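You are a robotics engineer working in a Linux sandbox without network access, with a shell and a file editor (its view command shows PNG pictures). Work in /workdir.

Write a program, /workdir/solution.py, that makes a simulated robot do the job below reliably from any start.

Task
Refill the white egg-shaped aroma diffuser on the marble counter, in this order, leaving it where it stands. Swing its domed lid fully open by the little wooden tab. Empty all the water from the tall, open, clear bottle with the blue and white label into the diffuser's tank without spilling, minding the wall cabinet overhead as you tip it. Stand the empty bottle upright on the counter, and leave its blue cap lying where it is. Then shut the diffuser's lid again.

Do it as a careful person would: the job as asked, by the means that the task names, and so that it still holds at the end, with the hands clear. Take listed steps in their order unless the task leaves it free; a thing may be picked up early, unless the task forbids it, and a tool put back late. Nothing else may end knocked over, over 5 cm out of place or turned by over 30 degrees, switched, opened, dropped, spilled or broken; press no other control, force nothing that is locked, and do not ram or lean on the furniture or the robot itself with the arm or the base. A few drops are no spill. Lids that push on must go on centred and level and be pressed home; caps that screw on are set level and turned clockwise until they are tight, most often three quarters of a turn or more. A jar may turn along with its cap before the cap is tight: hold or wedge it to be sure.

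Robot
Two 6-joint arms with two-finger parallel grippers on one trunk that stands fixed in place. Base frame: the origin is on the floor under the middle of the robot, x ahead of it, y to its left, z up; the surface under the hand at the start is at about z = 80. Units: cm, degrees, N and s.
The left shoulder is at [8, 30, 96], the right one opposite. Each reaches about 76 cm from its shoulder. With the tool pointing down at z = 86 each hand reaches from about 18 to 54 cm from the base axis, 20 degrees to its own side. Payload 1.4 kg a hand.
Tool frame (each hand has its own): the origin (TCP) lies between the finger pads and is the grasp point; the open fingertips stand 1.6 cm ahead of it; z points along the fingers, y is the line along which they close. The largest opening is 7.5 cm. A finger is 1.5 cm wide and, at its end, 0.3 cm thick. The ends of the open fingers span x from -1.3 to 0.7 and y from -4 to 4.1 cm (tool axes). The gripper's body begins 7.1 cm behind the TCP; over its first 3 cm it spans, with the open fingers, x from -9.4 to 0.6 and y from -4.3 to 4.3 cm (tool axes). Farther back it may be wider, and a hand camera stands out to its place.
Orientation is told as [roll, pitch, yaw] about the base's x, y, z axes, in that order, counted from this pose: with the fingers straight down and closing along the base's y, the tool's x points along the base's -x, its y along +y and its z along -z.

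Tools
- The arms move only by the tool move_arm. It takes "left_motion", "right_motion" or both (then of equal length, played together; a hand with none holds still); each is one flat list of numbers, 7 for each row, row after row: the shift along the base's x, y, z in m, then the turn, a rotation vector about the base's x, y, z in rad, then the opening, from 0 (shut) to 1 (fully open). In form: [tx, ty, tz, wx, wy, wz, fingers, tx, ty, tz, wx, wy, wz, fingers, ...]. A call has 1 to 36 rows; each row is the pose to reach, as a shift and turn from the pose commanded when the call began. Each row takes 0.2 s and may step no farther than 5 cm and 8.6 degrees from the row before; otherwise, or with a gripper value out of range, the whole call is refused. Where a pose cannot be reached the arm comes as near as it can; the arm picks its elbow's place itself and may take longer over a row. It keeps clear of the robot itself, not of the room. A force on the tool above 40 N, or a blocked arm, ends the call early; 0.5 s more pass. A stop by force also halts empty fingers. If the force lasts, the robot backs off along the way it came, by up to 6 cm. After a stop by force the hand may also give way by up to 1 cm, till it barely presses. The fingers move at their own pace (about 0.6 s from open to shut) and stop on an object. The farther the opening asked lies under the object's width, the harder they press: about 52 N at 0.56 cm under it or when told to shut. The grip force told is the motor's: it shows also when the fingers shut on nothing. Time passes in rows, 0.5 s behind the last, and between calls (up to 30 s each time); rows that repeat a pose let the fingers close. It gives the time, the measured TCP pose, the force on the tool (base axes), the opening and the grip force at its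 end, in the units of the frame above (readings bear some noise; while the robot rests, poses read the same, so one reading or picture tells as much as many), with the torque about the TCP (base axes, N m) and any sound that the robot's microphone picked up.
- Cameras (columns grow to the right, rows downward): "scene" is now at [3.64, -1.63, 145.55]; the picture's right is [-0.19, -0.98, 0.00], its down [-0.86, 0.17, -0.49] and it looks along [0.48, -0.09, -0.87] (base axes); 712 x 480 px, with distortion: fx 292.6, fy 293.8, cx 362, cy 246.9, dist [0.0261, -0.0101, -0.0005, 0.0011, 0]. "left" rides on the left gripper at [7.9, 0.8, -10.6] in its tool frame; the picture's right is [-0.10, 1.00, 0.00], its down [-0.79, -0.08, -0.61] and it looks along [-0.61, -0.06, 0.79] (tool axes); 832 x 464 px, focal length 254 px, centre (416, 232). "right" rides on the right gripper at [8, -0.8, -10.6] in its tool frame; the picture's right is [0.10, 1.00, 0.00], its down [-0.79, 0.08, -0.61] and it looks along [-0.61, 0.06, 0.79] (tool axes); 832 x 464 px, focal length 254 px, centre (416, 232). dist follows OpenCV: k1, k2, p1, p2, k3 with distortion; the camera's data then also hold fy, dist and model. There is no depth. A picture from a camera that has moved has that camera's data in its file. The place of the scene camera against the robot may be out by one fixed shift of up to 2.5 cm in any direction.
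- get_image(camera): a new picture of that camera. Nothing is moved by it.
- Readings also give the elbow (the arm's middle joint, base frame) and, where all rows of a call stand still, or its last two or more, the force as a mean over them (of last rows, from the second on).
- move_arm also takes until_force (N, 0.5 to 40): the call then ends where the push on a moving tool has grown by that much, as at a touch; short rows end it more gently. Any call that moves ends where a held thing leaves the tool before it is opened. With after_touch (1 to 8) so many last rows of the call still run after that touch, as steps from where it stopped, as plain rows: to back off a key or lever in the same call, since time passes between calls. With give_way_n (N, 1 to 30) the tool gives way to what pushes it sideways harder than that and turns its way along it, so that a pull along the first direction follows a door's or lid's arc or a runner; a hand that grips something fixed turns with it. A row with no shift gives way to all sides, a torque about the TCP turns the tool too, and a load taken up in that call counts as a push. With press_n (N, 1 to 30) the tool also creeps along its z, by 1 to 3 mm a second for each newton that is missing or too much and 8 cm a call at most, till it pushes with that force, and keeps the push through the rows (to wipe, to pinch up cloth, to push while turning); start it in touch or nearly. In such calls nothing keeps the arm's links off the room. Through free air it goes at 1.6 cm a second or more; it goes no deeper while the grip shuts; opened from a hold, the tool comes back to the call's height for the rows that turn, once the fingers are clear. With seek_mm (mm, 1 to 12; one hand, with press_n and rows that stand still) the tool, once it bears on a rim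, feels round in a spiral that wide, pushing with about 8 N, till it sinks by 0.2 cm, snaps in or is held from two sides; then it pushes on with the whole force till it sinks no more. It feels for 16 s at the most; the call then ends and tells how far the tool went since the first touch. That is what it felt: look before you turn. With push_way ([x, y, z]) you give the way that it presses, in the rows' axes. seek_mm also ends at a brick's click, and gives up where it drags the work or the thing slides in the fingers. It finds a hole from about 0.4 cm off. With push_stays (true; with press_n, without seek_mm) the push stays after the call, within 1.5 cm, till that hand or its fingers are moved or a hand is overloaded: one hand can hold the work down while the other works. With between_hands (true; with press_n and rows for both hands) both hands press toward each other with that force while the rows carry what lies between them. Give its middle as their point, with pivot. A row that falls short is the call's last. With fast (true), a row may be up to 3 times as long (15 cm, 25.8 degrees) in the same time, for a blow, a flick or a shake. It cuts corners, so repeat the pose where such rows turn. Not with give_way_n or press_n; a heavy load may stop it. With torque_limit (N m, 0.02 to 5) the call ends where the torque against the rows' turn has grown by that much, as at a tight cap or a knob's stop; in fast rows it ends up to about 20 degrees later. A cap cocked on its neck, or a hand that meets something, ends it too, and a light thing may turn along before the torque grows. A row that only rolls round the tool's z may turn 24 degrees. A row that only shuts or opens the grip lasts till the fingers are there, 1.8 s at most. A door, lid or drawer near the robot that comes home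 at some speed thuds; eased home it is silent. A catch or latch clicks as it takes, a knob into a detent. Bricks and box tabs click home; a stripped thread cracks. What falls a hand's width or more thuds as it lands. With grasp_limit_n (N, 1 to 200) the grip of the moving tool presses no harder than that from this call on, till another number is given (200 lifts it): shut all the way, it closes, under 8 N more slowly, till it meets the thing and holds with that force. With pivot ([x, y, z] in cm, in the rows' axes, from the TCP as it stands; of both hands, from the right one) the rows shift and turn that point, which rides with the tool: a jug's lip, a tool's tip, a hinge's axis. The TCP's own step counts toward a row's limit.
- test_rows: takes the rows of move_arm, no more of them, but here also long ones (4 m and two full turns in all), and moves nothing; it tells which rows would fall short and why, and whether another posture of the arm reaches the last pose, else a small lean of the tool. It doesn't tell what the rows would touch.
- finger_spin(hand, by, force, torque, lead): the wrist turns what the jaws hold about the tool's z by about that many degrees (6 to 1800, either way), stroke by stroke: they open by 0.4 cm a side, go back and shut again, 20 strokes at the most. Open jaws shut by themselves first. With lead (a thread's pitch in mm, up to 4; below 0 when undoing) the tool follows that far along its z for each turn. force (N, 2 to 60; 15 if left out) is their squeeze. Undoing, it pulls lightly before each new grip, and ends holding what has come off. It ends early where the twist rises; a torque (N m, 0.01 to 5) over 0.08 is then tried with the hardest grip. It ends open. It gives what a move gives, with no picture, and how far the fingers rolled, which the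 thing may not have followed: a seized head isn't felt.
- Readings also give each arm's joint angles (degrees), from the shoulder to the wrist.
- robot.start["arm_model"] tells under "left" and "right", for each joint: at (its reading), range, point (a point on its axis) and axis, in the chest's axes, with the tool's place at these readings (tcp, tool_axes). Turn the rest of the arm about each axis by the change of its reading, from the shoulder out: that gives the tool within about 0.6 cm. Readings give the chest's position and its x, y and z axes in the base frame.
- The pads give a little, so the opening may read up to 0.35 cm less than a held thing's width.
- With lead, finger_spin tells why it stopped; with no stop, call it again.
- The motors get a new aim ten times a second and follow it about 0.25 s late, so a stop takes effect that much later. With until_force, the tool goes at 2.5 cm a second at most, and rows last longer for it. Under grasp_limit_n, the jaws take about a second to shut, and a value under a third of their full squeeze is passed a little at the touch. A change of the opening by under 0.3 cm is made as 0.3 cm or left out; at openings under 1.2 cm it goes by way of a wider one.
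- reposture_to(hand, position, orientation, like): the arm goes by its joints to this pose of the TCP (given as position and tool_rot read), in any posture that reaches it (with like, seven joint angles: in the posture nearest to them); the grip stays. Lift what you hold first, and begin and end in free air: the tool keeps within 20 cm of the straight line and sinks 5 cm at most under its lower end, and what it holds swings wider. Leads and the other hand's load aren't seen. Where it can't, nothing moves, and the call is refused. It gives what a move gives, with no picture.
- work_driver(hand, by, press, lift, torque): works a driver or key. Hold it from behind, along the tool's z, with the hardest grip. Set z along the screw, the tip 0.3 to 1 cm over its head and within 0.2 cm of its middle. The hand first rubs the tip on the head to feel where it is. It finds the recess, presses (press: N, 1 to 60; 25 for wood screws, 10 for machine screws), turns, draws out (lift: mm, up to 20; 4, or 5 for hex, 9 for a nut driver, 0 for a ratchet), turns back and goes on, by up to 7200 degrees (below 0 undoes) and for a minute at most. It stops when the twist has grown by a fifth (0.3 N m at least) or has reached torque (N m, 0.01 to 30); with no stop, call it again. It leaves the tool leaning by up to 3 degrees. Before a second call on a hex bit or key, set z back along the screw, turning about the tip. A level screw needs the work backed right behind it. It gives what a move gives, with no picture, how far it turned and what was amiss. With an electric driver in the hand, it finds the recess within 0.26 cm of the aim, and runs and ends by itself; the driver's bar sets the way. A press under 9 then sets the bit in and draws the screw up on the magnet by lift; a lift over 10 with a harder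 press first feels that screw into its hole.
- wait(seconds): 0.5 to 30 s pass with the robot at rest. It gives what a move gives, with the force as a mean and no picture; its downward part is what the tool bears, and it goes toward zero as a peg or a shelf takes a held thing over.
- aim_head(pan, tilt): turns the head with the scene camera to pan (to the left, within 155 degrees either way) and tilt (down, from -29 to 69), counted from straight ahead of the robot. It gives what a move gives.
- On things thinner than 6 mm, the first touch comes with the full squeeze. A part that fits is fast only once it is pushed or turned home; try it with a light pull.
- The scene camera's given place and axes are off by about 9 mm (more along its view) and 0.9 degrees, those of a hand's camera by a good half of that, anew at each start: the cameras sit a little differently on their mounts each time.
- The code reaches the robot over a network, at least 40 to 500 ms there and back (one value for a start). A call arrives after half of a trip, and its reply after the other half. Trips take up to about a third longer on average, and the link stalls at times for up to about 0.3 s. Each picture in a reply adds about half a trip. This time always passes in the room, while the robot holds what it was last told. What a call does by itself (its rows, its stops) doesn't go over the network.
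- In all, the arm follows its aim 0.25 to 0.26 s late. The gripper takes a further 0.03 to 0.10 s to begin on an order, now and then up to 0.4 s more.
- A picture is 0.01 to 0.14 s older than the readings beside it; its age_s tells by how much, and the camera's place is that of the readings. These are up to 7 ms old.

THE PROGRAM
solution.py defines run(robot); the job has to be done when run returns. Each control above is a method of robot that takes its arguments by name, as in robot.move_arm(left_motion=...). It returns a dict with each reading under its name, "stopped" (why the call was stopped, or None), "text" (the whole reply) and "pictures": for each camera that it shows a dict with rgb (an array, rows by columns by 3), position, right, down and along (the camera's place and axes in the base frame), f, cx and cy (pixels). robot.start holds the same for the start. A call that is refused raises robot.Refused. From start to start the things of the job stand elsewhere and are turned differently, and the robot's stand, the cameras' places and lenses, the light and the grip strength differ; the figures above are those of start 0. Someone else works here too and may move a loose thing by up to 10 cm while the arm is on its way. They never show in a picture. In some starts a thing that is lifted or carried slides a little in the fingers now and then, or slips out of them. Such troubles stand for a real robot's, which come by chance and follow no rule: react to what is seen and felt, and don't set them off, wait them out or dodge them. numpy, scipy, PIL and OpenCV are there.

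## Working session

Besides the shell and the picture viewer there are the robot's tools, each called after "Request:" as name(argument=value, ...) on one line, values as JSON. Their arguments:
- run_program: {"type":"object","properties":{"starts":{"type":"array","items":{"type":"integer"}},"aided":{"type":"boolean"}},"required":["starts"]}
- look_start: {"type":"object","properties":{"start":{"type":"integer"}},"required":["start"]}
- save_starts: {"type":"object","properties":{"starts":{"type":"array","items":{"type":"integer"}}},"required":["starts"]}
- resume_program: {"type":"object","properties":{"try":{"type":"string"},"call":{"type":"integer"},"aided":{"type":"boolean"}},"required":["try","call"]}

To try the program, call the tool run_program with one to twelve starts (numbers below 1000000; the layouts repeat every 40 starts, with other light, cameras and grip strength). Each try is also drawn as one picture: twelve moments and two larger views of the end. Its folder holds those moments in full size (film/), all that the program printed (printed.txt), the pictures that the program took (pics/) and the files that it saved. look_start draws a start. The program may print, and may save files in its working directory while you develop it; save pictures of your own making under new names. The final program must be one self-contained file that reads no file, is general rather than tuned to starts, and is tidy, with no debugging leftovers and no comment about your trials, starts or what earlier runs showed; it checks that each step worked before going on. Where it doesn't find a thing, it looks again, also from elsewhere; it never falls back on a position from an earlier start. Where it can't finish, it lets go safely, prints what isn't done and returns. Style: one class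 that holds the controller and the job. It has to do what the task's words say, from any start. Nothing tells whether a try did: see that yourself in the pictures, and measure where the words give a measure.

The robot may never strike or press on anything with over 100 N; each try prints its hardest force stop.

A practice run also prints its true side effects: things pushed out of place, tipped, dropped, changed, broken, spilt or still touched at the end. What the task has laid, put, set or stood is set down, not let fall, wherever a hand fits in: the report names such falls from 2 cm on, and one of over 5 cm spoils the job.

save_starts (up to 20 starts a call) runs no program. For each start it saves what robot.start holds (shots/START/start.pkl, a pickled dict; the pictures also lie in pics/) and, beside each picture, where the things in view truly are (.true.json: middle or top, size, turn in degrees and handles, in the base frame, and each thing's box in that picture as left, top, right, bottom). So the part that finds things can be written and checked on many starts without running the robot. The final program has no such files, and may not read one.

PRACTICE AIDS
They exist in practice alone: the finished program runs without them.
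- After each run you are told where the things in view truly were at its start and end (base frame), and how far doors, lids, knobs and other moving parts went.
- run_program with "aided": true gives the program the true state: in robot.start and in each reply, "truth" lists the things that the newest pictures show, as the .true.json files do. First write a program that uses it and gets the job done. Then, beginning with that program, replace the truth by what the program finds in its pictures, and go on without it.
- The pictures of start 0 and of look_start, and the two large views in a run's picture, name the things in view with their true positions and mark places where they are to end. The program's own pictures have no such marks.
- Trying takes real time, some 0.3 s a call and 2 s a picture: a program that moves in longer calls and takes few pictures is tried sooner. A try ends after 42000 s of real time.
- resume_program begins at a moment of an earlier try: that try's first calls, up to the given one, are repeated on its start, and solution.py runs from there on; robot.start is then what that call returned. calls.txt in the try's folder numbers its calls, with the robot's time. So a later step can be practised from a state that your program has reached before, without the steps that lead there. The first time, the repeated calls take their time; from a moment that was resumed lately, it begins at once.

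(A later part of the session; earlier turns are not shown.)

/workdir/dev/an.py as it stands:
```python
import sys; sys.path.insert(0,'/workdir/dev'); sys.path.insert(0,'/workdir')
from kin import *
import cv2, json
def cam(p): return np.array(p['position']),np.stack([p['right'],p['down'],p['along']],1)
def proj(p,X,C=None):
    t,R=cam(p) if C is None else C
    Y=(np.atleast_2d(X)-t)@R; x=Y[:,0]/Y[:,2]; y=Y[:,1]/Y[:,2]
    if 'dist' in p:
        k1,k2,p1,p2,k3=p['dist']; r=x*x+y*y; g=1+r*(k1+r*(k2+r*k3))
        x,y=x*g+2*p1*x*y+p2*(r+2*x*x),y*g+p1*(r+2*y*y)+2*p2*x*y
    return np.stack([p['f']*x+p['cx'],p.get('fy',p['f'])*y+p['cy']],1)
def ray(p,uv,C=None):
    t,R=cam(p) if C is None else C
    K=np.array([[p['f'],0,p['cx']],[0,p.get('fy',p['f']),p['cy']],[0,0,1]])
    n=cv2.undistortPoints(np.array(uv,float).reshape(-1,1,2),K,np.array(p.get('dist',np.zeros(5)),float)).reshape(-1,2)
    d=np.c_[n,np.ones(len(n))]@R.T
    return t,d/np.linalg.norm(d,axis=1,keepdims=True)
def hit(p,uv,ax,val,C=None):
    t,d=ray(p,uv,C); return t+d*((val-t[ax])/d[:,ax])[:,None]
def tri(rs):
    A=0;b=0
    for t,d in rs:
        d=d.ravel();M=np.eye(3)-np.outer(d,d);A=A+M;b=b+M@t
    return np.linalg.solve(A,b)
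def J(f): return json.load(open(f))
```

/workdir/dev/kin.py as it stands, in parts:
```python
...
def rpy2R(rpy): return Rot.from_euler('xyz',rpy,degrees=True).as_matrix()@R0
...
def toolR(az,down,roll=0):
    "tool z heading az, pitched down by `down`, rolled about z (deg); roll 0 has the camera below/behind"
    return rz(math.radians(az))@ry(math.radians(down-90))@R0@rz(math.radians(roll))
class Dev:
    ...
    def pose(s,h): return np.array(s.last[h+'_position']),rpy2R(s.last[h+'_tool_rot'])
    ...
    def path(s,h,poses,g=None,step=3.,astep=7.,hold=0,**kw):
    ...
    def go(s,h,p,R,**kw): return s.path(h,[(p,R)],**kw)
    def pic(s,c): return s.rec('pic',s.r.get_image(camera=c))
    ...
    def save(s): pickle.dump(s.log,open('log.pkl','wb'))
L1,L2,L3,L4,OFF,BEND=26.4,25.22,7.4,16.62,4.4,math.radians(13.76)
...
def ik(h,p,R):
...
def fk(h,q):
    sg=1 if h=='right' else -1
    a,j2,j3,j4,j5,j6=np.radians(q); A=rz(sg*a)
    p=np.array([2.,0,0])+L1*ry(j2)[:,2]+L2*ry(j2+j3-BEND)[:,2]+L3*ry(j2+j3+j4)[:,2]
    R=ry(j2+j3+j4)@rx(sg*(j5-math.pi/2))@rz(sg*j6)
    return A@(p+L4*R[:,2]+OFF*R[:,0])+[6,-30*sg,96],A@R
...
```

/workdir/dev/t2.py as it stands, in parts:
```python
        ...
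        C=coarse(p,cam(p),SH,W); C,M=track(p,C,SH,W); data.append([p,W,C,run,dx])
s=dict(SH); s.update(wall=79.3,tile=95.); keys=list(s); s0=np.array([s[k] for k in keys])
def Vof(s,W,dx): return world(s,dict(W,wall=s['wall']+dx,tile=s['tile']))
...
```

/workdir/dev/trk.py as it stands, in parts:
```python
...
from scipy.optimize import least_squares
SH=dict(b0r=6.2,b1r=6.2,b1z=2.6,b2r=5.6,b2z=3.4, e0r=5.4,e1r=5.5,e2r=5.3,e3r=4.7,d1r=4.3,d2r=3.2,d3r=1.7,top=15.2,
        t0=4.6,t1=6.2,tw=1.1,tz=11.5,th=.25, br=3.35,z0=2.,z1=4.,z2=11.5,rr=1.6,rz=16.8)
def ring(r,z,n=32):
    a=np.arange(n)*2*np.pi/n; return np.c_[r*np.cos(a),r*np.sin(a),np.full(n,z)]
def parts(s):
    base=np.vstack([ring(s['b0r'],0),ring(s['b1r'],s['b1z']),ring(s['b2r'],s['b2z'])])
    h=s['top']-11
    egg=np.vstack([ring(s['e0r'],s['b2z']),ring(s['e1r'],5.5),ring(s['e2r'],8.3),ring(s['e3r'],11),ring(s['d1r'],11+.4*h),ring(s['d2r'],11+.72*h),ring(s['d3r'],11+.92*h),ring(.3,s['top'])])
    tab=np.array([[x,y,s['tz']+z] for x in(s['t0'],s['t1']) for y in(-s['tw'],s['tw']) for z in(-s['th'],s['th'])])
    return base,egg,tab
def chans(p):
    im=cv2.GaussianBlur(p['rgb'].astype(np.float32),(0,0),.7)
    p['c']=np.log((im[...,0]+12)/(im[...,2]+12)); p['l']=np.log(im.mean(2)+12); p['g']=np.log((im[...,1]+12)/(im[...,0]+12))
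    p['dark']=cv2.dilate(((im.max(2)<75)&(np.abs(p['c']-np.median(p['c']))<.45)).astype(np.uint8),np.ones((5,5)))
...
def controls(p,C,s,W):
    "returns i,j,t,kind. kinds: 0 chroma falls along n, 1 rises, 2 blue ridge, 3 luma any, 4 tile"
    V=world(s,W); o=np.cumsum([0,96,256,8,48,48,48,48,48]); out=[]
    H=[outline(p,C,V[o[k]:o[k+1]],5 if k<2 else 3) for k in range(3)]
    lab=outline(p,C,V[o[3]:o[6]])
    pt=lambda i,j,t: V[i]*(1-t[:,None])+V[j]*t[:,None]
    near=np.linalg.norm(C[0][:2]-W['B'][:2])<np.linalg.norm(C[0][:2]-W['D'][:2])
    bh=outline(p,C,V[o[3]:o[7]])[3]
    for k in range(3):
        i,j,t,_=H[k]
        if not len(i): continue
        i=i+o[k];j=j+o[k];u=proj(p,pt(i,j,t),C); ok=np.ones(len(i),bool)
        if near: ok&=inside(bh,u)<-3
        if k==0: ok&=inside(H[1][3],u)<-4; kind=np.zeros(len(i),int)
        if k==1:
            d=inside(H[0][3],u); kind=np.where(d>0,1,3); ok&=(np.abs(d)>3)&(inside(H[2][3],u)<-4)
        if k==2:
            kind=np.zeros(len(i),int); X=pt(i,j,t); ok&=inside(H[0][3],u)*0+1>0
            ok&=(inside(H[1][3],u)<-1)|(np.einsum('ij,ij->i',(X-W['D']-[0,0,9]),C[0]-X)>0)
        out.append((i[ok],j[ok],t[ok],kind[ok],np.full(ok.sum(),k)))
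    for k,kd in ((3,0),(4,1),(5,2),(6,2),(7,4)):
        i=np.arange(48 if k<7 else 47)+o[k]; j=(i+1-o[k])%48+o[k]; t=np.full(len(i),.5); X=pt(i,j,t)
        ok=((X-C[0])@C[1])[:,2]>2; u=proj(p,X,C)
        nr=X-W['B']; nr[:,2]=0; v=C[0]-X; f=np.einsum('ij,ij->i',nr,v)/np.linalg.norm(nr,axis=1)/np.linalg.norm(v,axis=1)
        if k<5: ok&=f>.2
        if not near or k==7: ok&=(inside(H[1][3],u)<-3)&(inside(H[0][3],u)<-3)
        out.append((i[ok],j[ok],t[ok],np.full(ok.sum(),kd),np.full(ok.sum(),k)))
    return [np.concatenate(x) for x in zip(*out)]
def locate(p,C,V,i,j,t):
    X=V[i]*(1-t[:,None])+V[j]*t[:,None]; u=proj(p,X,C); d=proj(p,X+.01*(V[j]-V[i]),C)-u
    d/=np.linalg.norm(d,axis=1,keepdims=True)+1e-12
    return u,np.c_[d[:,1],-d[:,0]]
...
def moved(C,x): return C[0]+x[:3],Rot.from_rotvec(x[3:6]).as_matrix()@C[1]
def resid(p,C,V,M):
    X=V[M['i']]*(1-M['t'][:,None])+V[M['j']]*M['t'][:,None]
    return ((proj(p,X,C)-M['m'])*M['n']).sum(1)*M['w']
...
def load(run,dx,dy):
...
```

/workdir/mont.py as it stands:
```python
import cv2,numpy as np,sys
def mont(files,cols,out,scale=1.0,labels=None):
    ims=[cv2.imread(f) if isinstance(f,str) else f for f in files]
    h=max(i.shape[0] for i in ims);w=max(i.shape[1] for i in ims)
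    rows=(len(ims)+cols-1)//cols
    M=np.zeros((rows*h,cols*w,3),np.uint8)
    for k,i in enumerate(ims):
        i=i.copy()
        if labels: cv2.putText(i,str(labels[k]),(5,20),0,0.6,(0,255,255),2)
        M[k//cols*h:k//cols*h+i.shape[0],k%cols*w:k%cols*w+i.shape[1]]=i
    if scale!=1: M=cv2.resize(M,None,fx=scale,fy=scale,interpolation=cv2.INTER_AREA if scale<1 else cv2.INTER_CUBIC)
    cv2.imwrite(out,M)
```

```bash
cd /workdir; python3 - <<'E'
s=open('dev/trk.py').read()
a=s.index('SH=dict('); b=s.index('def ring')
s=s[:a]+"""SH=dict(bbr=5.8,b0z=1.2,b0r=6.1,b1r=5.9,b1z=3.,b2r=5.5,b2z=3.6, e0r=5.3,e1r=5.55,e2r=5.4,e3r=4.7,d1r=4.2,d2r=3.2,d3r=1.9,top=15.4,
        t0=4.2,t1=5.8,tw=1.1,tz=11.5,th=.2, br=3.39,z0=2.45,z1=4.1,z2=11.4,rr=1.51,rz=17.3)
"""+s[b:]
s=s.replace("base=np.vstack([ring(s['b0r'],0),","base=np.vstack([ring(s['bbr'],0),ring(s['b0r'],s['b0z']),").replace("[0,96,256","[0,128,256")
open('dev/trk.py','w').write(s)
s=open('dev/t2.py').read()
s=s.replace("keys=list(s);","keys=[k for k in s if k!='tz'];")
open('dev/t2.py','w').write(s)
E
python3 dev/t2.py | sed -n 12,13p
cat > dev/t3.py <<'E'
from trk import *
np.set_printoptions(precision=2,suppress=True,linewidth=150)
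s,data=pickle.load(open('dev/cal.pkl','rb'))
def grav(q):
    "gravity torques of a rough mass model"
    def pot(q):
        a,j2,j3,j4,j5,j6=np.radians(q); p,R=fk('right',q)
        e=L1*math.cos(j2); w=e+L2*math.cos(j2+j3-BEND); W=w+L3*math.cos(j2+j3+j4)
        return 1.2*e/2+.9*(e+w)/2+.45*(w+W)/2+.9*((p-4.*R[:,0]-11*R[:,2])[2]-96)
    return np.array([-(pot(q+np.degrees(e*1e-4))-pot(q))/1e-4 for e in np.eye(6)])*.0981
for run in sorted(set(d[0] for d in data)):
    D=[d for d in data if d[0]==run]
    def res(x,mode):
        out=[]
        for _,q,qc,C0,C,cov in D:
            p0,Ra=fk('right',q); tc=Ra.T@(C0[0]-p0)+x[6:9]; Rc=Rot.from_rotvec(np.radians(x[9:12])).as_matrix()@Ra.T@C0[1]
            g=grav(q); dq=x[:6].copy()
            if mode>=1: dq+=x[12:18]*g
            if mode>=2: dq+=x[18:24]*np.tanh(g/.05)
            p,R=fk('right',q+dq)
            out.append(np.r_[p+R@tc-C[0],np.degrees(Rot.from_matrix(R@Rc@C[1].T).as_rotvec())])
        return np.array(out)
    for mode in (0,1,2):
        x=least_squares(lambda x:np.r_[(res(x,mode)/[.15,.15,.15,.3,.3,.3]).ravel(),x[:6]/3,x[6:9]/.3,x[9:12]/.4,x[12:]/2],np.zeros(24),loss='soft_l1').x
        r=res(x,mode); print(run,mode,'off',x[:6],'cam',x[6:12],'flex',x[12:18],'bl',x[18:],'\n    mad',np.median(np.abs(r),0)*1.5)
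    if run.endswith('30'):
        for d,rr in zip(D,res(x,2)): print(d[1],grav(d[1]),rr)
E
python3 dev/t3.py
```

```text
11 [0.22 0.64]
{'bbr': 5.34, 'b0z': 1.18, 'b0r': 6.08, 'b1r': 5.87, 'b1z': 4.03, 'b2r': 5.5, 'b2z': 3.63, 'e0r': 5.28, 'e1r': 5.56, 'e2r': 5.22, 'e3r': 4.63, 'd1r': 3.83, 'd2r': 3.26, 'd3r': 1.94, 'top': 16.05, 't0': 4.15, 't1': 5.73, 'tw': 1.11, 'tz': 11.5, 'th': 0.17, 'br': 3.39, 'z0': 2.49, 'z1': 4.12, 'z2': 11.45, 'rr': 1.51, 'rz': 17.31, 'wall': 79.99, 'tile': 95.08}
runs/004_start2 0 off [ 0.18  1.51 -1.96  3.83  2.18 -1.26] cam [-0.6  -0.29  1.02 -0.37  0.48  0.07] flex [0. 0. 0. 0. 0. 0.] bl [0. 0. 0. 0. 0. 0.] 
    mad [0.09 0.23 0.35 0.3  0.18 0.29]
runs/004_start2 1 off [ 0.24  1.8  -5.08  4.01  2.23 -1.18] cam [-0.57 -0.31  1.   -0.42  0.46  0.07] flex [-0.   -0.06  0.65 -0.49 -0.18 -0.73] bl [0. 0. 0. 0. 0. 0.] 
    mad [0.08 0.24 0.31 0.24 0.25 0.26]
runs/004_start2 2 off [ 0.27  1.19 -3.95  2.79  2.21 -0.89] cam [-0.56 -0.34  0.97 -0.46  0.52  0.08] flex [-0.   -0.05  0.71 -0.46 -0.2  -0.05] bl [-0.    0.51 -1.25  1.02 -0.02 -0.89] 
    mad [0.07 0.26 0.32 0.28 0.21 0.24]
runs/004_start26 0 off [-0.57  1.22 -0.86  1.91 -0.45  3.84] cam [ 0.31  0.13 -0.18 -0.01 -0.38 -0.01] flex [0. 0. 0. 0. 0. 0.] bl [0. 0. 0. 0. 0. 0.] 
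    mad [0.1  0.14 0.29 0.28 0.22 0.22]
runs/004_start26 1 off [-0.54  1.38 -4.06  2.44 -0.34  3.85] cam [ 0.34  0.14 -0.18 -0.04 -0.37 -0.01] flex [-0.   -0.02  0.6  -0.66 -0.97  0.65] bl [0. 0. 0. 0. 0. 0.] 
    mad [0.07 0.13 0.25 0.38 0.22 0.24]
runs/004_start26 2 off [-0.54  0.99 -3.13  1.78 -0.35  3.84] cam [ 0.34  0.14 -0.17 -0.04 -0.37 -0.01] flex [ 0.   -0.02  0.63 -0.69 -0.18 -0.05] bl [-0.    0.43 -1.1   0.72 -0.15  0.17] 
    mad [0.07 0.14 0.25 0.27 0.24 0.21]
runs/004_start30 0 off [-0.52 -0.91  0.79 -1.44 -1.59  1.44] cam [ 0.51  0.77 -0.71  0.08 -0.06 -0.09] flex [0. 0. 0. 0. 0. 0.] bl [0. 0. 0. 0. 0. 0.] 
    mad [0.14 0.15 0.23 0.24 0.16 0.19]
runs/004_start30 1 off [-0.58 -1.33  3.19 -2.02 -1.66  1.38] cam [ 0.47  0.77 -0.69  0.09 -0.   -0.09] flex [-0.    0.06 -0.45  0.74 -0.15  0.59] bl [0. 0. 0. 0. 0. 0.] 
    mad [0.1  0.17 0.12 0.24 0.12 0.17]
runs/004_start30 2 off [-0.58 -0.91  2.35 -1.4  -1.66  1.35] cam [ 0.48  0.78 -0.68  0.09 -0.   -0.09] flex [-0.    0.06 -0.47  0.74  0.16 -0.06] bl [ 0.   -0.39  0.9  -0.59 -0.07  0.2 ] 
    mad [0.1  0.17 0.12 0.21 0.12 0.17]
[ 14.1   4.5  80.2  71.7 109.4   2.4] [-0.    5.27  4.69  0.48 -0.15  0.01] [ 0.06  0.17  0.21 -0.4   0.17  0.11]
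[25.7 -0.6 86.3 68.5 95.9 34.2] [-0.    4.7   4.78  0.54 -0.03 -0.01] [ 0.06  0.03  0.19 -0.11  0.12  0.06]
[ 39.7  -3.9  89.2  66.1 122.7  14.9] [-0.    4.29  4.79  0.56 -0.23  0.01] [ 0.02 -0.1   0.13 -0.13 -0.05  0.07]
[ 28.6 -11.4  99.9  54.9  91.2   6.2] [-0.    3.59  5.05  0.75 -0.01 -0.  ] [ 0.11 -0.28  0.11  0.05  0.03 -0.09]
[  2.1  -7.4  92.1  74.   60.6 -11.2] [-0.    3.68  4.63  0.42  0.22 -0.01] [ 0.19 -0.07 -0.01 -0.12  0.13  0.01]
[ -7.8   7.5  78.7  72.2  59.3 -30.8] [-0.    5.64  4.68  0.43  0.22 -0.01] [ 0.2  -0.02  0.04 -0.16  0.13  0.12]
[ -2.5   9.8  80.3  51.3  57.7 -73.5] [-0.    6.36  5.1   0.77  0.18  0.02] [ 0.26  0.05 -0.03  0.01  0.08  0.43]
[ -5.3  -6.1  90.7  75.4  61.6 -97.2] [-0.    3.86  4.65  0.44  0.19  0.01] [ 0.21 -0.   -0.04 -0.12  0.09 -0.08]
[ -1.1  30.1  50.   71.3  55.7 -84.7] [-0.    8.37  4.67  0.59  0.22  0.02] [ 0.26  0.1   0.05 -0.06  0.25  0.22]
[ -8.4  35.   52.9  45.2  51.3 -94. ] [-0.    9.41  5.18  0.9   0.19  0.03] [-0.01 -0.08  0.01 -0.11  0.1  -0.14]
[-14.5   7.1  99.2  15.8  46.  -88.3] [-0.    6.38  5.46  1.01  0.17  0.03] [ 0.07  0.02 -0.05 -0.07 -0.05  0.1 ]
[-19.5 -43.9 131.2  34.6  58.8 -48.7] [-0.    0.21  5.32  1.05  0.12  0.02] [-0.01  0.12 -0.24 -0.23  0.05 -0.01]
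[ -5.5 -30.1 121.1  35.8  85.6 -31.4] [-0.    1.68  5.38  1.03  0.01  0.01] [-0.06  0.22 -0.04 -0.3   0.02  0.1 ]
[ -2.5 -30.3 112.8  46.   86.2 -27.9] [-0.    1.43  5.16  1.01  0.01  0.01] [-0.    0.14 -0.12 -0.19  0.08  0.11]
[  9.1 -40.2 123.9  41.1  97.3 -23.2] [-0.    0.47  5.24  1.05 -0.04  0.01] [-0.03  0.03 -0.16 -0.18  0.02 -0.16]
[  9.9 -34.6 129.   16.5  93.2 -60. ] [-0.    1.42  5.61  1.22 -0.02  0.03] [ 0.08 -0.11 -0.22  0.1  -0.08  0.27]
[ 34.3 -15.6 124.7   1.6 117.  -80.3] [-0.    3.61  5.59  1.16 -0.09  0.03] [ 0.02 -0.35 -0.04  0.42  0.05  0.18]
[ 41.5 -19.2 123.5   6.1 122.9 -83.3] [-0.    3.16  5.59  1.14 -0.1   0.03] [-0.01 -0.44 -0.02  0.48  0.04  0.14]
[ 49.8 -10.8 113.8  32.  152.  -47.7] [-0.    3.78  5.16  0.71 -0.32  0.03] [-0.07 -0.15  0.02  0.33 -0.11  0.05]
[ 59.2  13.7  83.9  49.5 152.9 -38.7] [-0.    6.71  4.96  0.53 -0.38  0.03] [-0.04 -0.23  0.22  0.31 -0.08  0.11]
[ 49.4 -11.4 103.   43.5 116.6  72.5] [-0.    3.79  5.25  0.89 -0.14 -0.02] [ 0.22 -0.26  0.19  0.14  0.08 -0.39]
[ 30.6 -18.1 119.7  14.6  70.6  73.1] [-0.    3.3   5.59  1.14  0.09 -0.03] [ 0.11 -0.38  0.16  0.13  0.08 -0.07]
```

```bash
cd /workdir
cat > dev/e3.py <<'E'
def run(robot):
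    d=Dev(robot)
    p,R=d.pose('right'); d.go('right',p+[0,0,10],R); d.go('right',[38,-25,108],toolR(0,55))
    p,R=d.pose('left'); d.go('left',p+[0,0,10],R); d.go('left',[38,25,108],toolR(0,55))
    for g in (1,.8,.6,.4,.2,0,1):
        for h in ('right','left'):
            d.go(h,*d.cmd[h],g=g,hold=4); d.pic(h)
    d.go('left',[37,9,120],toolR(-70,37),hold=2)
    for roll,g in ((0,1),(0,0),(90,0),(90,1),(-90,1),(-90,0)):
        d.go('right',[45,-6,115],toolR(10,0,roll),g=g,hold=4,astep=8); d.pic('left'); d.pic('scene') if g==0 else None
    d.save()
E
cat dev/kin.py dev/e3.py > solution.py; python3 -c "
import sys; sys.path.insert(0,'dev')
from kin import *
print(ik('left',[37,9,120],toolR(-70,37)),[ik('right',[45,-6,115],toolR(10,0,r)) for r in (0,90,-90)])"
```

```text
[ 21.92598679   8.51772547  53.03177288  76.88736572  53.54497088
 -33.82691347] [array([ 4.30119463e+01, -7.65336354e+00,  1.17707256e+02, -2.00538920e+01,
        1.23011946e+02,  5.01984111e-15]), array([ 35.64939998, -10.58843547, 130.34583285, -29.75739738,
       115.64939998,  90.        ]), array([ 4.93252894e+01,  9.28511768e-02,  1.20729760e+02, -3.08226109e+01,
        1.29325289e+02, -9.00000000e+01])]
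```

Request:
run_program(starts=[22])

```text
start 22: the program ran to its end; ended at 62 s after 49 calls; force stops 0; side effects: none; picture: runs/005_start22/film.png
truly, at the start (base frame, cm): aroma diffuser lid middle [64.9, -13.1, 92.0], turned to -0.0 degrees (shut 0.0, open 105.0); distilled water bottle middle [38.0, -12.4, 89.4], turned -95.0 degrees; aroma diffuser middle [65.0, -13.1, 85.5], turned -105.0 degrees; distilled water bottle cap middle [33.0, -20.0, 80.8], turned 90.0 degrees; body lotion bottle middle [50.0, -46.5, 88.7], turned -100.0 degrees; hair dryer middle [58.5, 41.5, 83.4], turned -99.0 degrees; straightener arm middle [45.2, 6.5, 85.1], turned to 9.0 degrees (shut 0.0, open 9.0); pegs drawer middle [47.0, -31.5, 63.9], slid to 0.0 (shut 0.0, open 39.0); heat mat middle [47.0, 6.5, 80.2], turned -90.0 degrees; hair straightener middle [47.3, 6.5, 82.1], turned -90.0 degrees; aroma diffuser key middle [58.8, -11.5, 82.0], slid to -0.0 (shut 0.0, open 0.3); face cloths drawer middle [47.0, 18.5, 63.9], slid to 0.0 (shut 0.0, open 39.0); make-up brush middle [64.8, -46.7, 87.4], turned -169.0 degrees; hair dryer cord middle [68.2, 37.1, 82.2]; straightener key middle [58.0, 6.5, 84.1], slid to -0.0 (shut 0.0, open 0.3); hair spray can middle [70.0, -33.5, 89.8], turned -95.0 degrees
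truly, at the end (base frame, cm): aroma diffuser lid middle [64.9, -13.1, 92.0], turned to -0.0 degrees (shut 0.0, open 105.0); distilled water bottle middle [38.0, -12.4, 89.4], turned -95.0 degrees; aroma diffuser middle [65.0, -13.1, 85.5], turned -105.0 degrees; straightener arm middle [45.2, 6.5, 85.1], turned to 9.0 degrees (shut 0.0, open 9.0); straightener key middle [58.0, 6.5, 84.1], slid to -0.0 (shut 0.0, open 0.3); aroma diffuser plug middle [77.6, 3.5, 102.2], turned -90.0 degrees; hair straightener middle [47.3, 6.5, 82.1], turned -90.0 degrees; aroma diffuser key middle [58.8, -11.5, 82.0], slid to -0.0 (shut 0.0, open 0.3); heat mat middle [47.0, 6.5, 80.2], turned -90.0 degrees; hair straightener plug middle [77.6, 9.5, 102.2], turned -90.0 degrees; hair spray can cap middle [70.0, -33.5, 100.0], turned -95.0 degrees; hair straightener cord middle [72.2, 8.5, 86.8]; aroma diffuser cord middle [76.1, -3.1, 85.4]; body lotion bottle pump middle [49.2, -46.4, 99.7], slid to -0.0 (shut 0.0, open 1.4)
truly, parts that move: aroma diffuser lid turns from 0 (shut) to 105 (open) degrees: -0 at the start, -0 to -0 on the way, -0 at the end; straightener arm turns from 0 (shut) to 9 (open) degrees: 9 at the start, 9 to 9 on the way, 9 at the end; pegs drawer slides from 0 (shut) to 390 (open) mm: 0 at the start, 0 to 0 on the way, 0 at the end; aroma diffuser key slides from 0 (shut) to 3 (open) mm: -0 at the start, -0 to -0 on the way, -0 at the end; face cloths drawer slides from 0 (shut) to 390 (open) mm: 0 at the start, 0 to 0 on the way, 0 at the end; straightener key slides from 0 (shut) to 3 (open) mm: -0 at the start, -0 to -0 on the way, -0 at the end; body lotion bottle pump slides from 0 (shut) to 14 (open) mm: -0 at the start, -0 to -0 on the way,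 -0 at the end; hair dryer switch turns from 0 (shut) to 50 (open) degrees: -0 at the start, -0 to -0 on the way, -0 at the end
```

```bash
cd /workdir; cat > dev/t4.py <<'E'
from an import *
from mont import mont
L=pickle.load(open('runs/005_start22/log.pkl','rb')); ims=[]; k=0
# rectify the side views into the right tool's own planes, 1 cm grid
for tag,rep,cmd in L:
    if tag=='move': last=rep
    if tag=='pic' and 'left' in rep['pictures']:
        k+=1
        if k<=7: continue
        p=rep['pictures']['left']; t=np.array(last['right_position']); R=rpy2R(last['right_tool_rot']); v=R.T@(p['position']-t); print(v.round(1),last['right_gripper_width'])
        ax=0 if abs(v[1])>abs(v[0]) else 1
        S=22; a,b=np.meshgrid(np.arange(-26,5,1/S),np.arange(-12,12,1/S))
        X=np.zeros(a.shape+(3,)); X[...,2]=a; X[...,ax]=b
        if ax==0: X[...,1]=np.sign(v[1])*last['right_gripper_width']/2
        u=proj(p,X.reshape(-1,3)@R.T+t).reshape(a.shape+(2,)).astype(np.float32)
        im=cv2.remap((255*(p['rgb'][...,::-1]/255.)**.55).astype(np.uint8),u[...,0],u[...,1],cv2.INTER_CUBIC)
        for g in range(-26,5,2):
            for h in range(-12,12,2): cv2.circle(im,((g+26)*S,(h+12)*S),2 if g and h else 3,(0,0,255) if g and h else (0,255,0),-1)
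        ims.append(im)
mont(ims,2,'v/m.png',labels=range(9))
E
python3 dev/t4.py
```

```text
[-4.3 29.8 -6.7] 7.5
[-4.5 29.8 -6.6] 0.0
[29.5  4.9 -6.7] 0.0
[29.5  4.8 -6.7] 7.42
[-29.7  -4.4  -6.7] 7.42
[-29.8  -4.4  -6.6] 0.0
```

View /workdir/v/m.png

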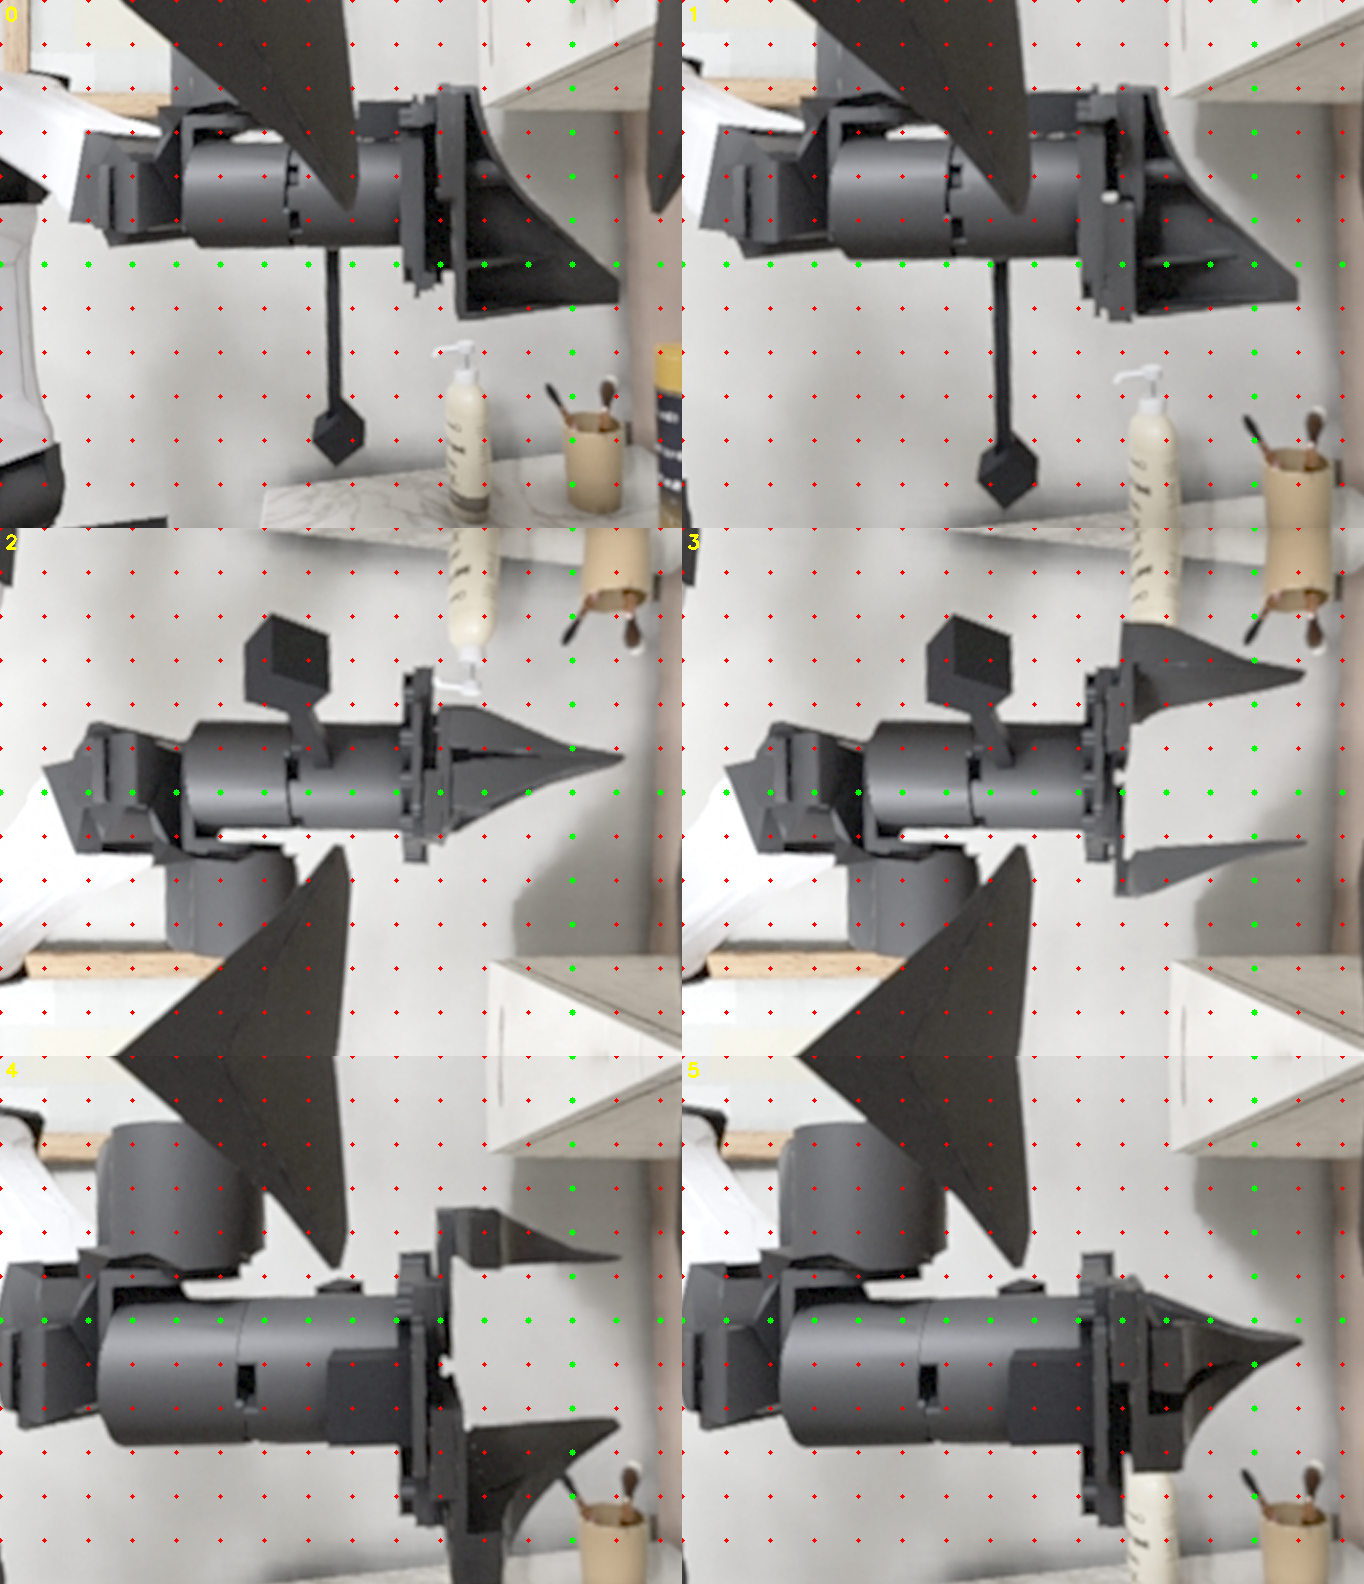

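```bash
cd /workdir
cat > dev/t5.py <<'E'
from an import *
from mont import mont
L=pickle.load(open('runs/005_start22/log.pkl','rb')); ims=[]; k=0
for tag,rep,cmd in L:
    if tag=='move': last=rep
    if tag=='pic' and 'right' in rep['pictures']:
        k+=1; p=rep['pictures']['right']; t=np.array(last['right_position']); R=rpy2R(last['right_tool_rot']); w=last['right_gripper_width']; print(w,end=' ')
        if k not in (1,3,5,6): continue
        im=cv2.resize((255*(p['rgb'][180:330,280:550,::-1]/255.)**.55).astype(np.uint8),None,fx=3,fy=3,interpolation=cv2.INTER_CUBIC)
        for sg in(-1,1):
            X=np.array([[.5,0,1.6],[-.5,0,1.6],[.7,0,-1],[.7,.55,-1],[.85,1.3,-3],[-4.2,0,-2.4],[0,0,0]]); X[:,1]=sg*(X[:,1]+w/2)
            for u in proj(p,X@R.T+t): cv2.circle(im,tuple(((u+.5-[280,180])*3).astype(int)),2,(0,0,255),-1)
        ims.append(im)
mont(ims,2,'v/m.png')
E
python3 dev/t5.py
```

```text
7.5 6.0 4.5 3.0 1.5 0.0 7.5 
```

View /workdir/v/m.png

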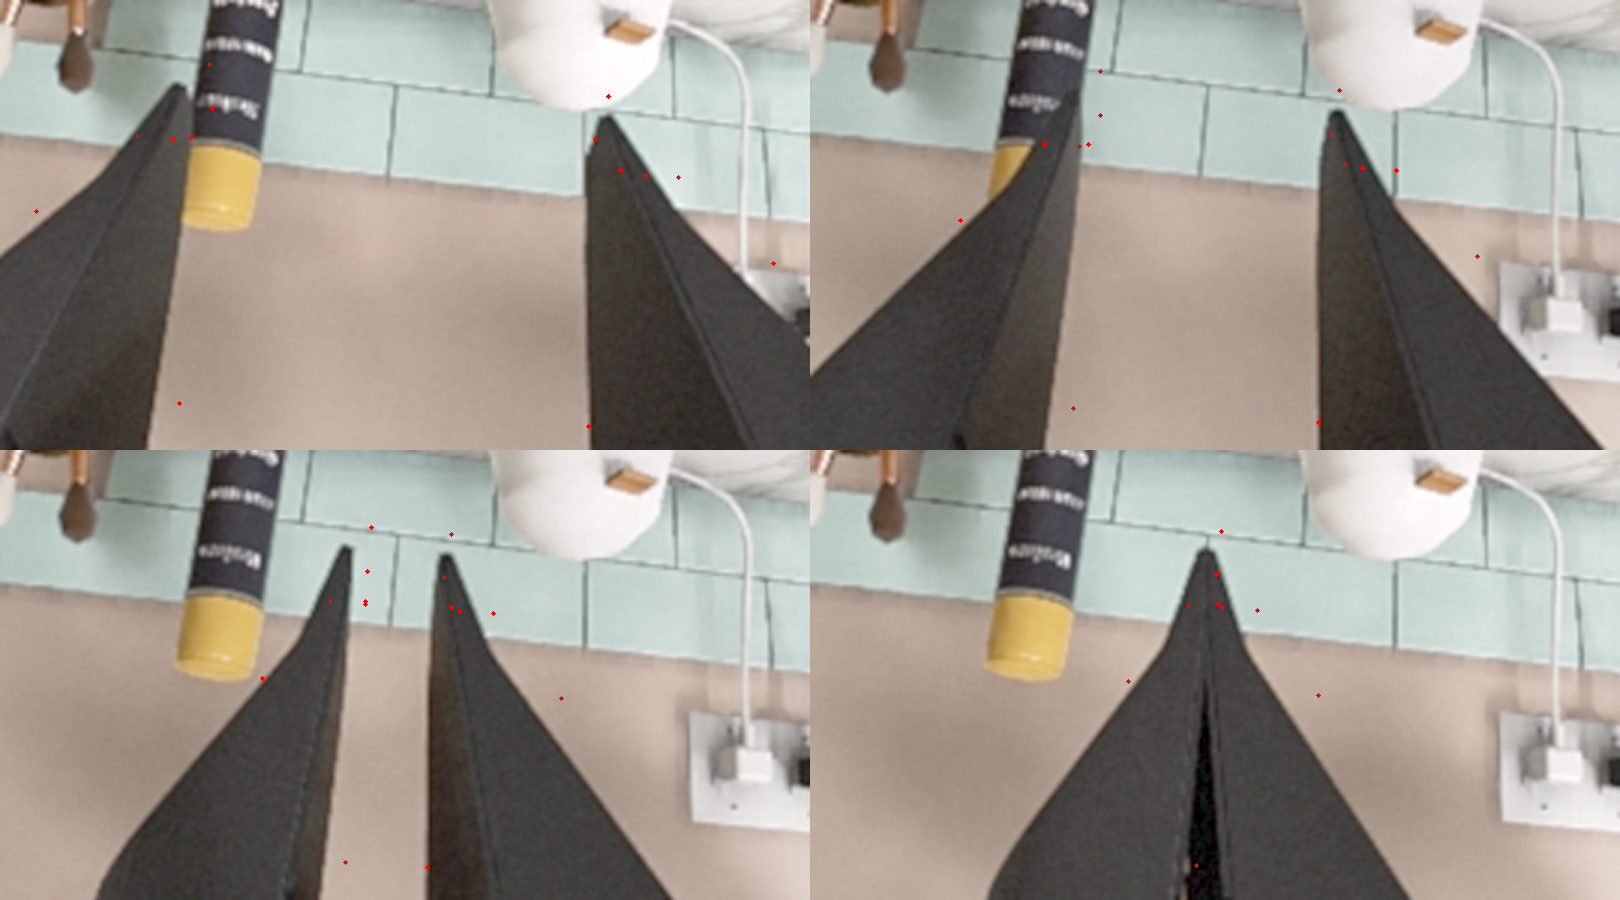

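```bash
cd /workdir; cat > dev/t6.py <<'E'
from trk import *
np.set_printoptions(precision=2,suppress=True,linewidth=150)
F0=np.array([[-4.2,0,-2.4],[-.4,0,1.6],[.4,0,1.6],[.4,.15,1.6],[.65,.45,-.7],[1.,2.,-4.2]])
free=[(0,0),(1,0),(2,0),(3,1),(4,0),(4,1),(4,2),(5,0),(5,1)]
def Fof(x):
    F=F0.copy()
    for (i,j),v in zip(free,x): F[i,j]+=v
    F[3,0]=F[2,0]; return F
seg=np.r_[np.linspace(.1,.9,10),1.5,2.5,3+np.linspace(.2,.85,5),4+np.linspace(.1,.9,10)]
I=seg.astype(int); Tt=seg-I
def verts(F,w): return np.vstack([(F+[0,w/2,0])*[1,s,1] for s in(1,-1)])
II=np.r_[I,I+6]; TT=np.r_[Tt,Tt]; SG=np.r_[np.ones(len(I)),-np.ones(len(I))]
groups=[]
def item(p,rep,h):
    p=dict(p); chans(p); t=np.array(rep[h+'_position']); R=rpy2R(rep[h+'_tool_rot']); p['w']=rep[h+'_gripper_width']; C=cam(p); p['C']=(R.T@(C[0]-t),R.T@C[1]); del p['c'],p['g'],p['dark']; p['l']=np.exp(p['l']).astype(np.float32); del p['rgb']; return p
for s in range(40):
    st=pickle.load(open(f'shots/{s}/start.pkl','rb'))
    for h in('left','right'): groups.append([h,[item(st['pictures'][h],st,h)]])
L=pickle.load(open('runs/005_start22/log.pkl','rb')); G={'left':[],'right':[]}
for tag,rep,cmd in L:
    if tag=='move': last=rep
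    if tag=='pic':
        for h in G:
            if h in rep['pictures'] and len(G[h])<7: G[h].append(item(rep['pictures'][h],last,h))
groups+=[[h,G[h]] for h in G]
for h in G: 
    a=np.array([g[1][0]['C'][0] for g in groups if g[0]==h]); print(h,a.mean(0),a.std(0),np.mean([g[1][0]['C'][1].T for g in groups if g[0]==h],0).round(4).tolist())
def meas(p,C,V,rg):
    u,n=locate(p,C,V,II,II+1,TT); n=n*SG[:,None]; offs=np.arange(-rg,rg+.01,.5); P=u[:,None]+n[:,None]*offs[None,:,None]
    S=lambda d: map_coordinates(p['l'],[P[...,1]+d*n[:,None,1],P[...,0]+d*n[:,None,0]],order=1,mode='nearest')
    r=(S(1)-S(-1))*(S(-3)<110); k=np.clip(np.argmax(r,1),1,len(offs)-2); ar=np.arange(len(k)); a,b,c=r[ar,k-1],r[ar,k],r[ar,k+1]
    ok=(b>20)&(b>=a)&(b>=c); ok&=(II%6!=0)&(II%6!=1)|(p['w']>2.5); d=offs[k]+.5*np.clip(.5*(a-c)/(a-2*b+c-1e-9),-1,1)
    return dict(i=II[ok],j=II[ok]+1,t=TT[ok],n=n[ok],m=(u+n*d[:,None])[ok],w=1.)
xs=np.zeros(len(free)); X=np.zeros((len(groups),6)); Pr=np.diag(1/np.r_[[.3]*3,[.007]*3]**2)
for rg in (16,14,12,8,6,4,3,3,3,3):
    H=np.eye(len(xs))/.5**2; g=xs/.5**2; keep=[]; tot=[]
    for (h,ps),x in zip(groups,X):
        r=[];Js=[];Jc=[]
        for p in ps:
            C=moved(p['C'],x); V=verts(Fof(xs),p['w']); M=meas(p,C,V,rg); r0=resid(p,C,V,M); r.append(r0)
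            Js.append(np.array([(resid(p,C,verts(Fof(xs+e*.01),p['w']),M)-r0)/.01 for e in np.eye(len(xs))]).T)
            Jc.append(np.array([(resid(p,moved(p['C'],x+e*1e-4),V,M)-r0)/1e-4 for e in np.eye(6)]).T)
        r=np.concatenate(r);Js=np.vstack(Js);Jc=np.vstack(Jc); w=4/(1+(r/(rg/4))**2)
        A=Jc.T@(Jc*w[:,None])+Pr; Bm=Jc.T@(Js*w[:,None]); b=Jc.T@(w*r)+Pr@x; Ai=np.linalg.inv(A)
        H+=Js.T@(Js*w[:,None])-Bm.T@Ai@Bm; g+=Js.T@(w*r)-Bm.T@Ai@b; keep.append((Ai,Bm,b)); tot.append((np.median(np.abs(r)),len(r)/len(ps)))
    ds=-np.linalg.solve(H,g); xs=xs+ds
    for k,(Ai,Bm,b) in enumerate(keep): X[k]-=Ai@(b+Bm@ds)
    print(rg,np.mean(tot,0),np.max(tot,0)[0])
print(Fof(xs)); X[:,3:]=np.degrees(X[:,3:])
for h in G: a=X[[g[0]==h for g in groups]]; print(h,a.mean(0),a.std(0))
print(X[[5,53,61,45,81]])
E
python3 dev/t6.py
```

```text
left [  7.91   0.86 -10.63] [0.02 0.02 0.02] [[-0.0974, 0.9952, -0.0], [-0.787, -0.0771, -0.6121], [-0.6092, -0.0596, 0.7908]]
right [  8.02  -0.75 -10.52] [0.02 0.01 0.02] [[0.0975, 0.9952, 0.0001], [-0.7871, 0.0771, -0.612], [-0.6091, 0.0596, 0.7908]]
16 [ 5.49 48.75] 12.644578605863003
14 [ 0.79 50.67] 3.325032144776947
12 [ 0.29 50.34] 1.3349510729282135
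8 [ 0.22 49.98] 0.7021592408404738
6 [ 0.18 49.7 ] 0.425603799521029
4 [ 0.15 49.21] 0.3684996217480777
3 [ 0.13 48.93] 0.3613735586395612
3 [ 0.12 48.88] 0.36798299848950194
3 [ 0.11 48.83] 0.3586775362480879
3 [ 0.11 48.84] 0.3636402338733872
[[-3.51  0.   -2.4 ]
 [-0.7   0.    1.6 ]
 [ 0.59  0.    1.6 ]
 [ 0.59  0.26  1.6 ]
 [ 0.71  0.66 -1.22]
 [ 0.74  1.88 -4.2 ]]
left [ 0.09 -0.01  0.03 -0.16  0.05  0.13] [0.36 0.28 0.45 0.22 0.26 0.18]
right [-0.09  0.07  0.05 -0.01 -0.03 -0.07] [0.34 0.34 0.45 0.24 0.24 0.19]
[[-0.32 -0.19  0.39 -0.08  0.5  -0.02]
 [ 0.17  0.22 -0.05 -0.18  0.03  0.18]
 [ 0.28  0.7  -0.05 -0.01  0.19 -0.4 ]
 [ 0.16  0.17  0.59 -0.25 -0.06  0.08]
 [ 0.12  0.19  0.59 -0.36  0.07  0.08]]
```

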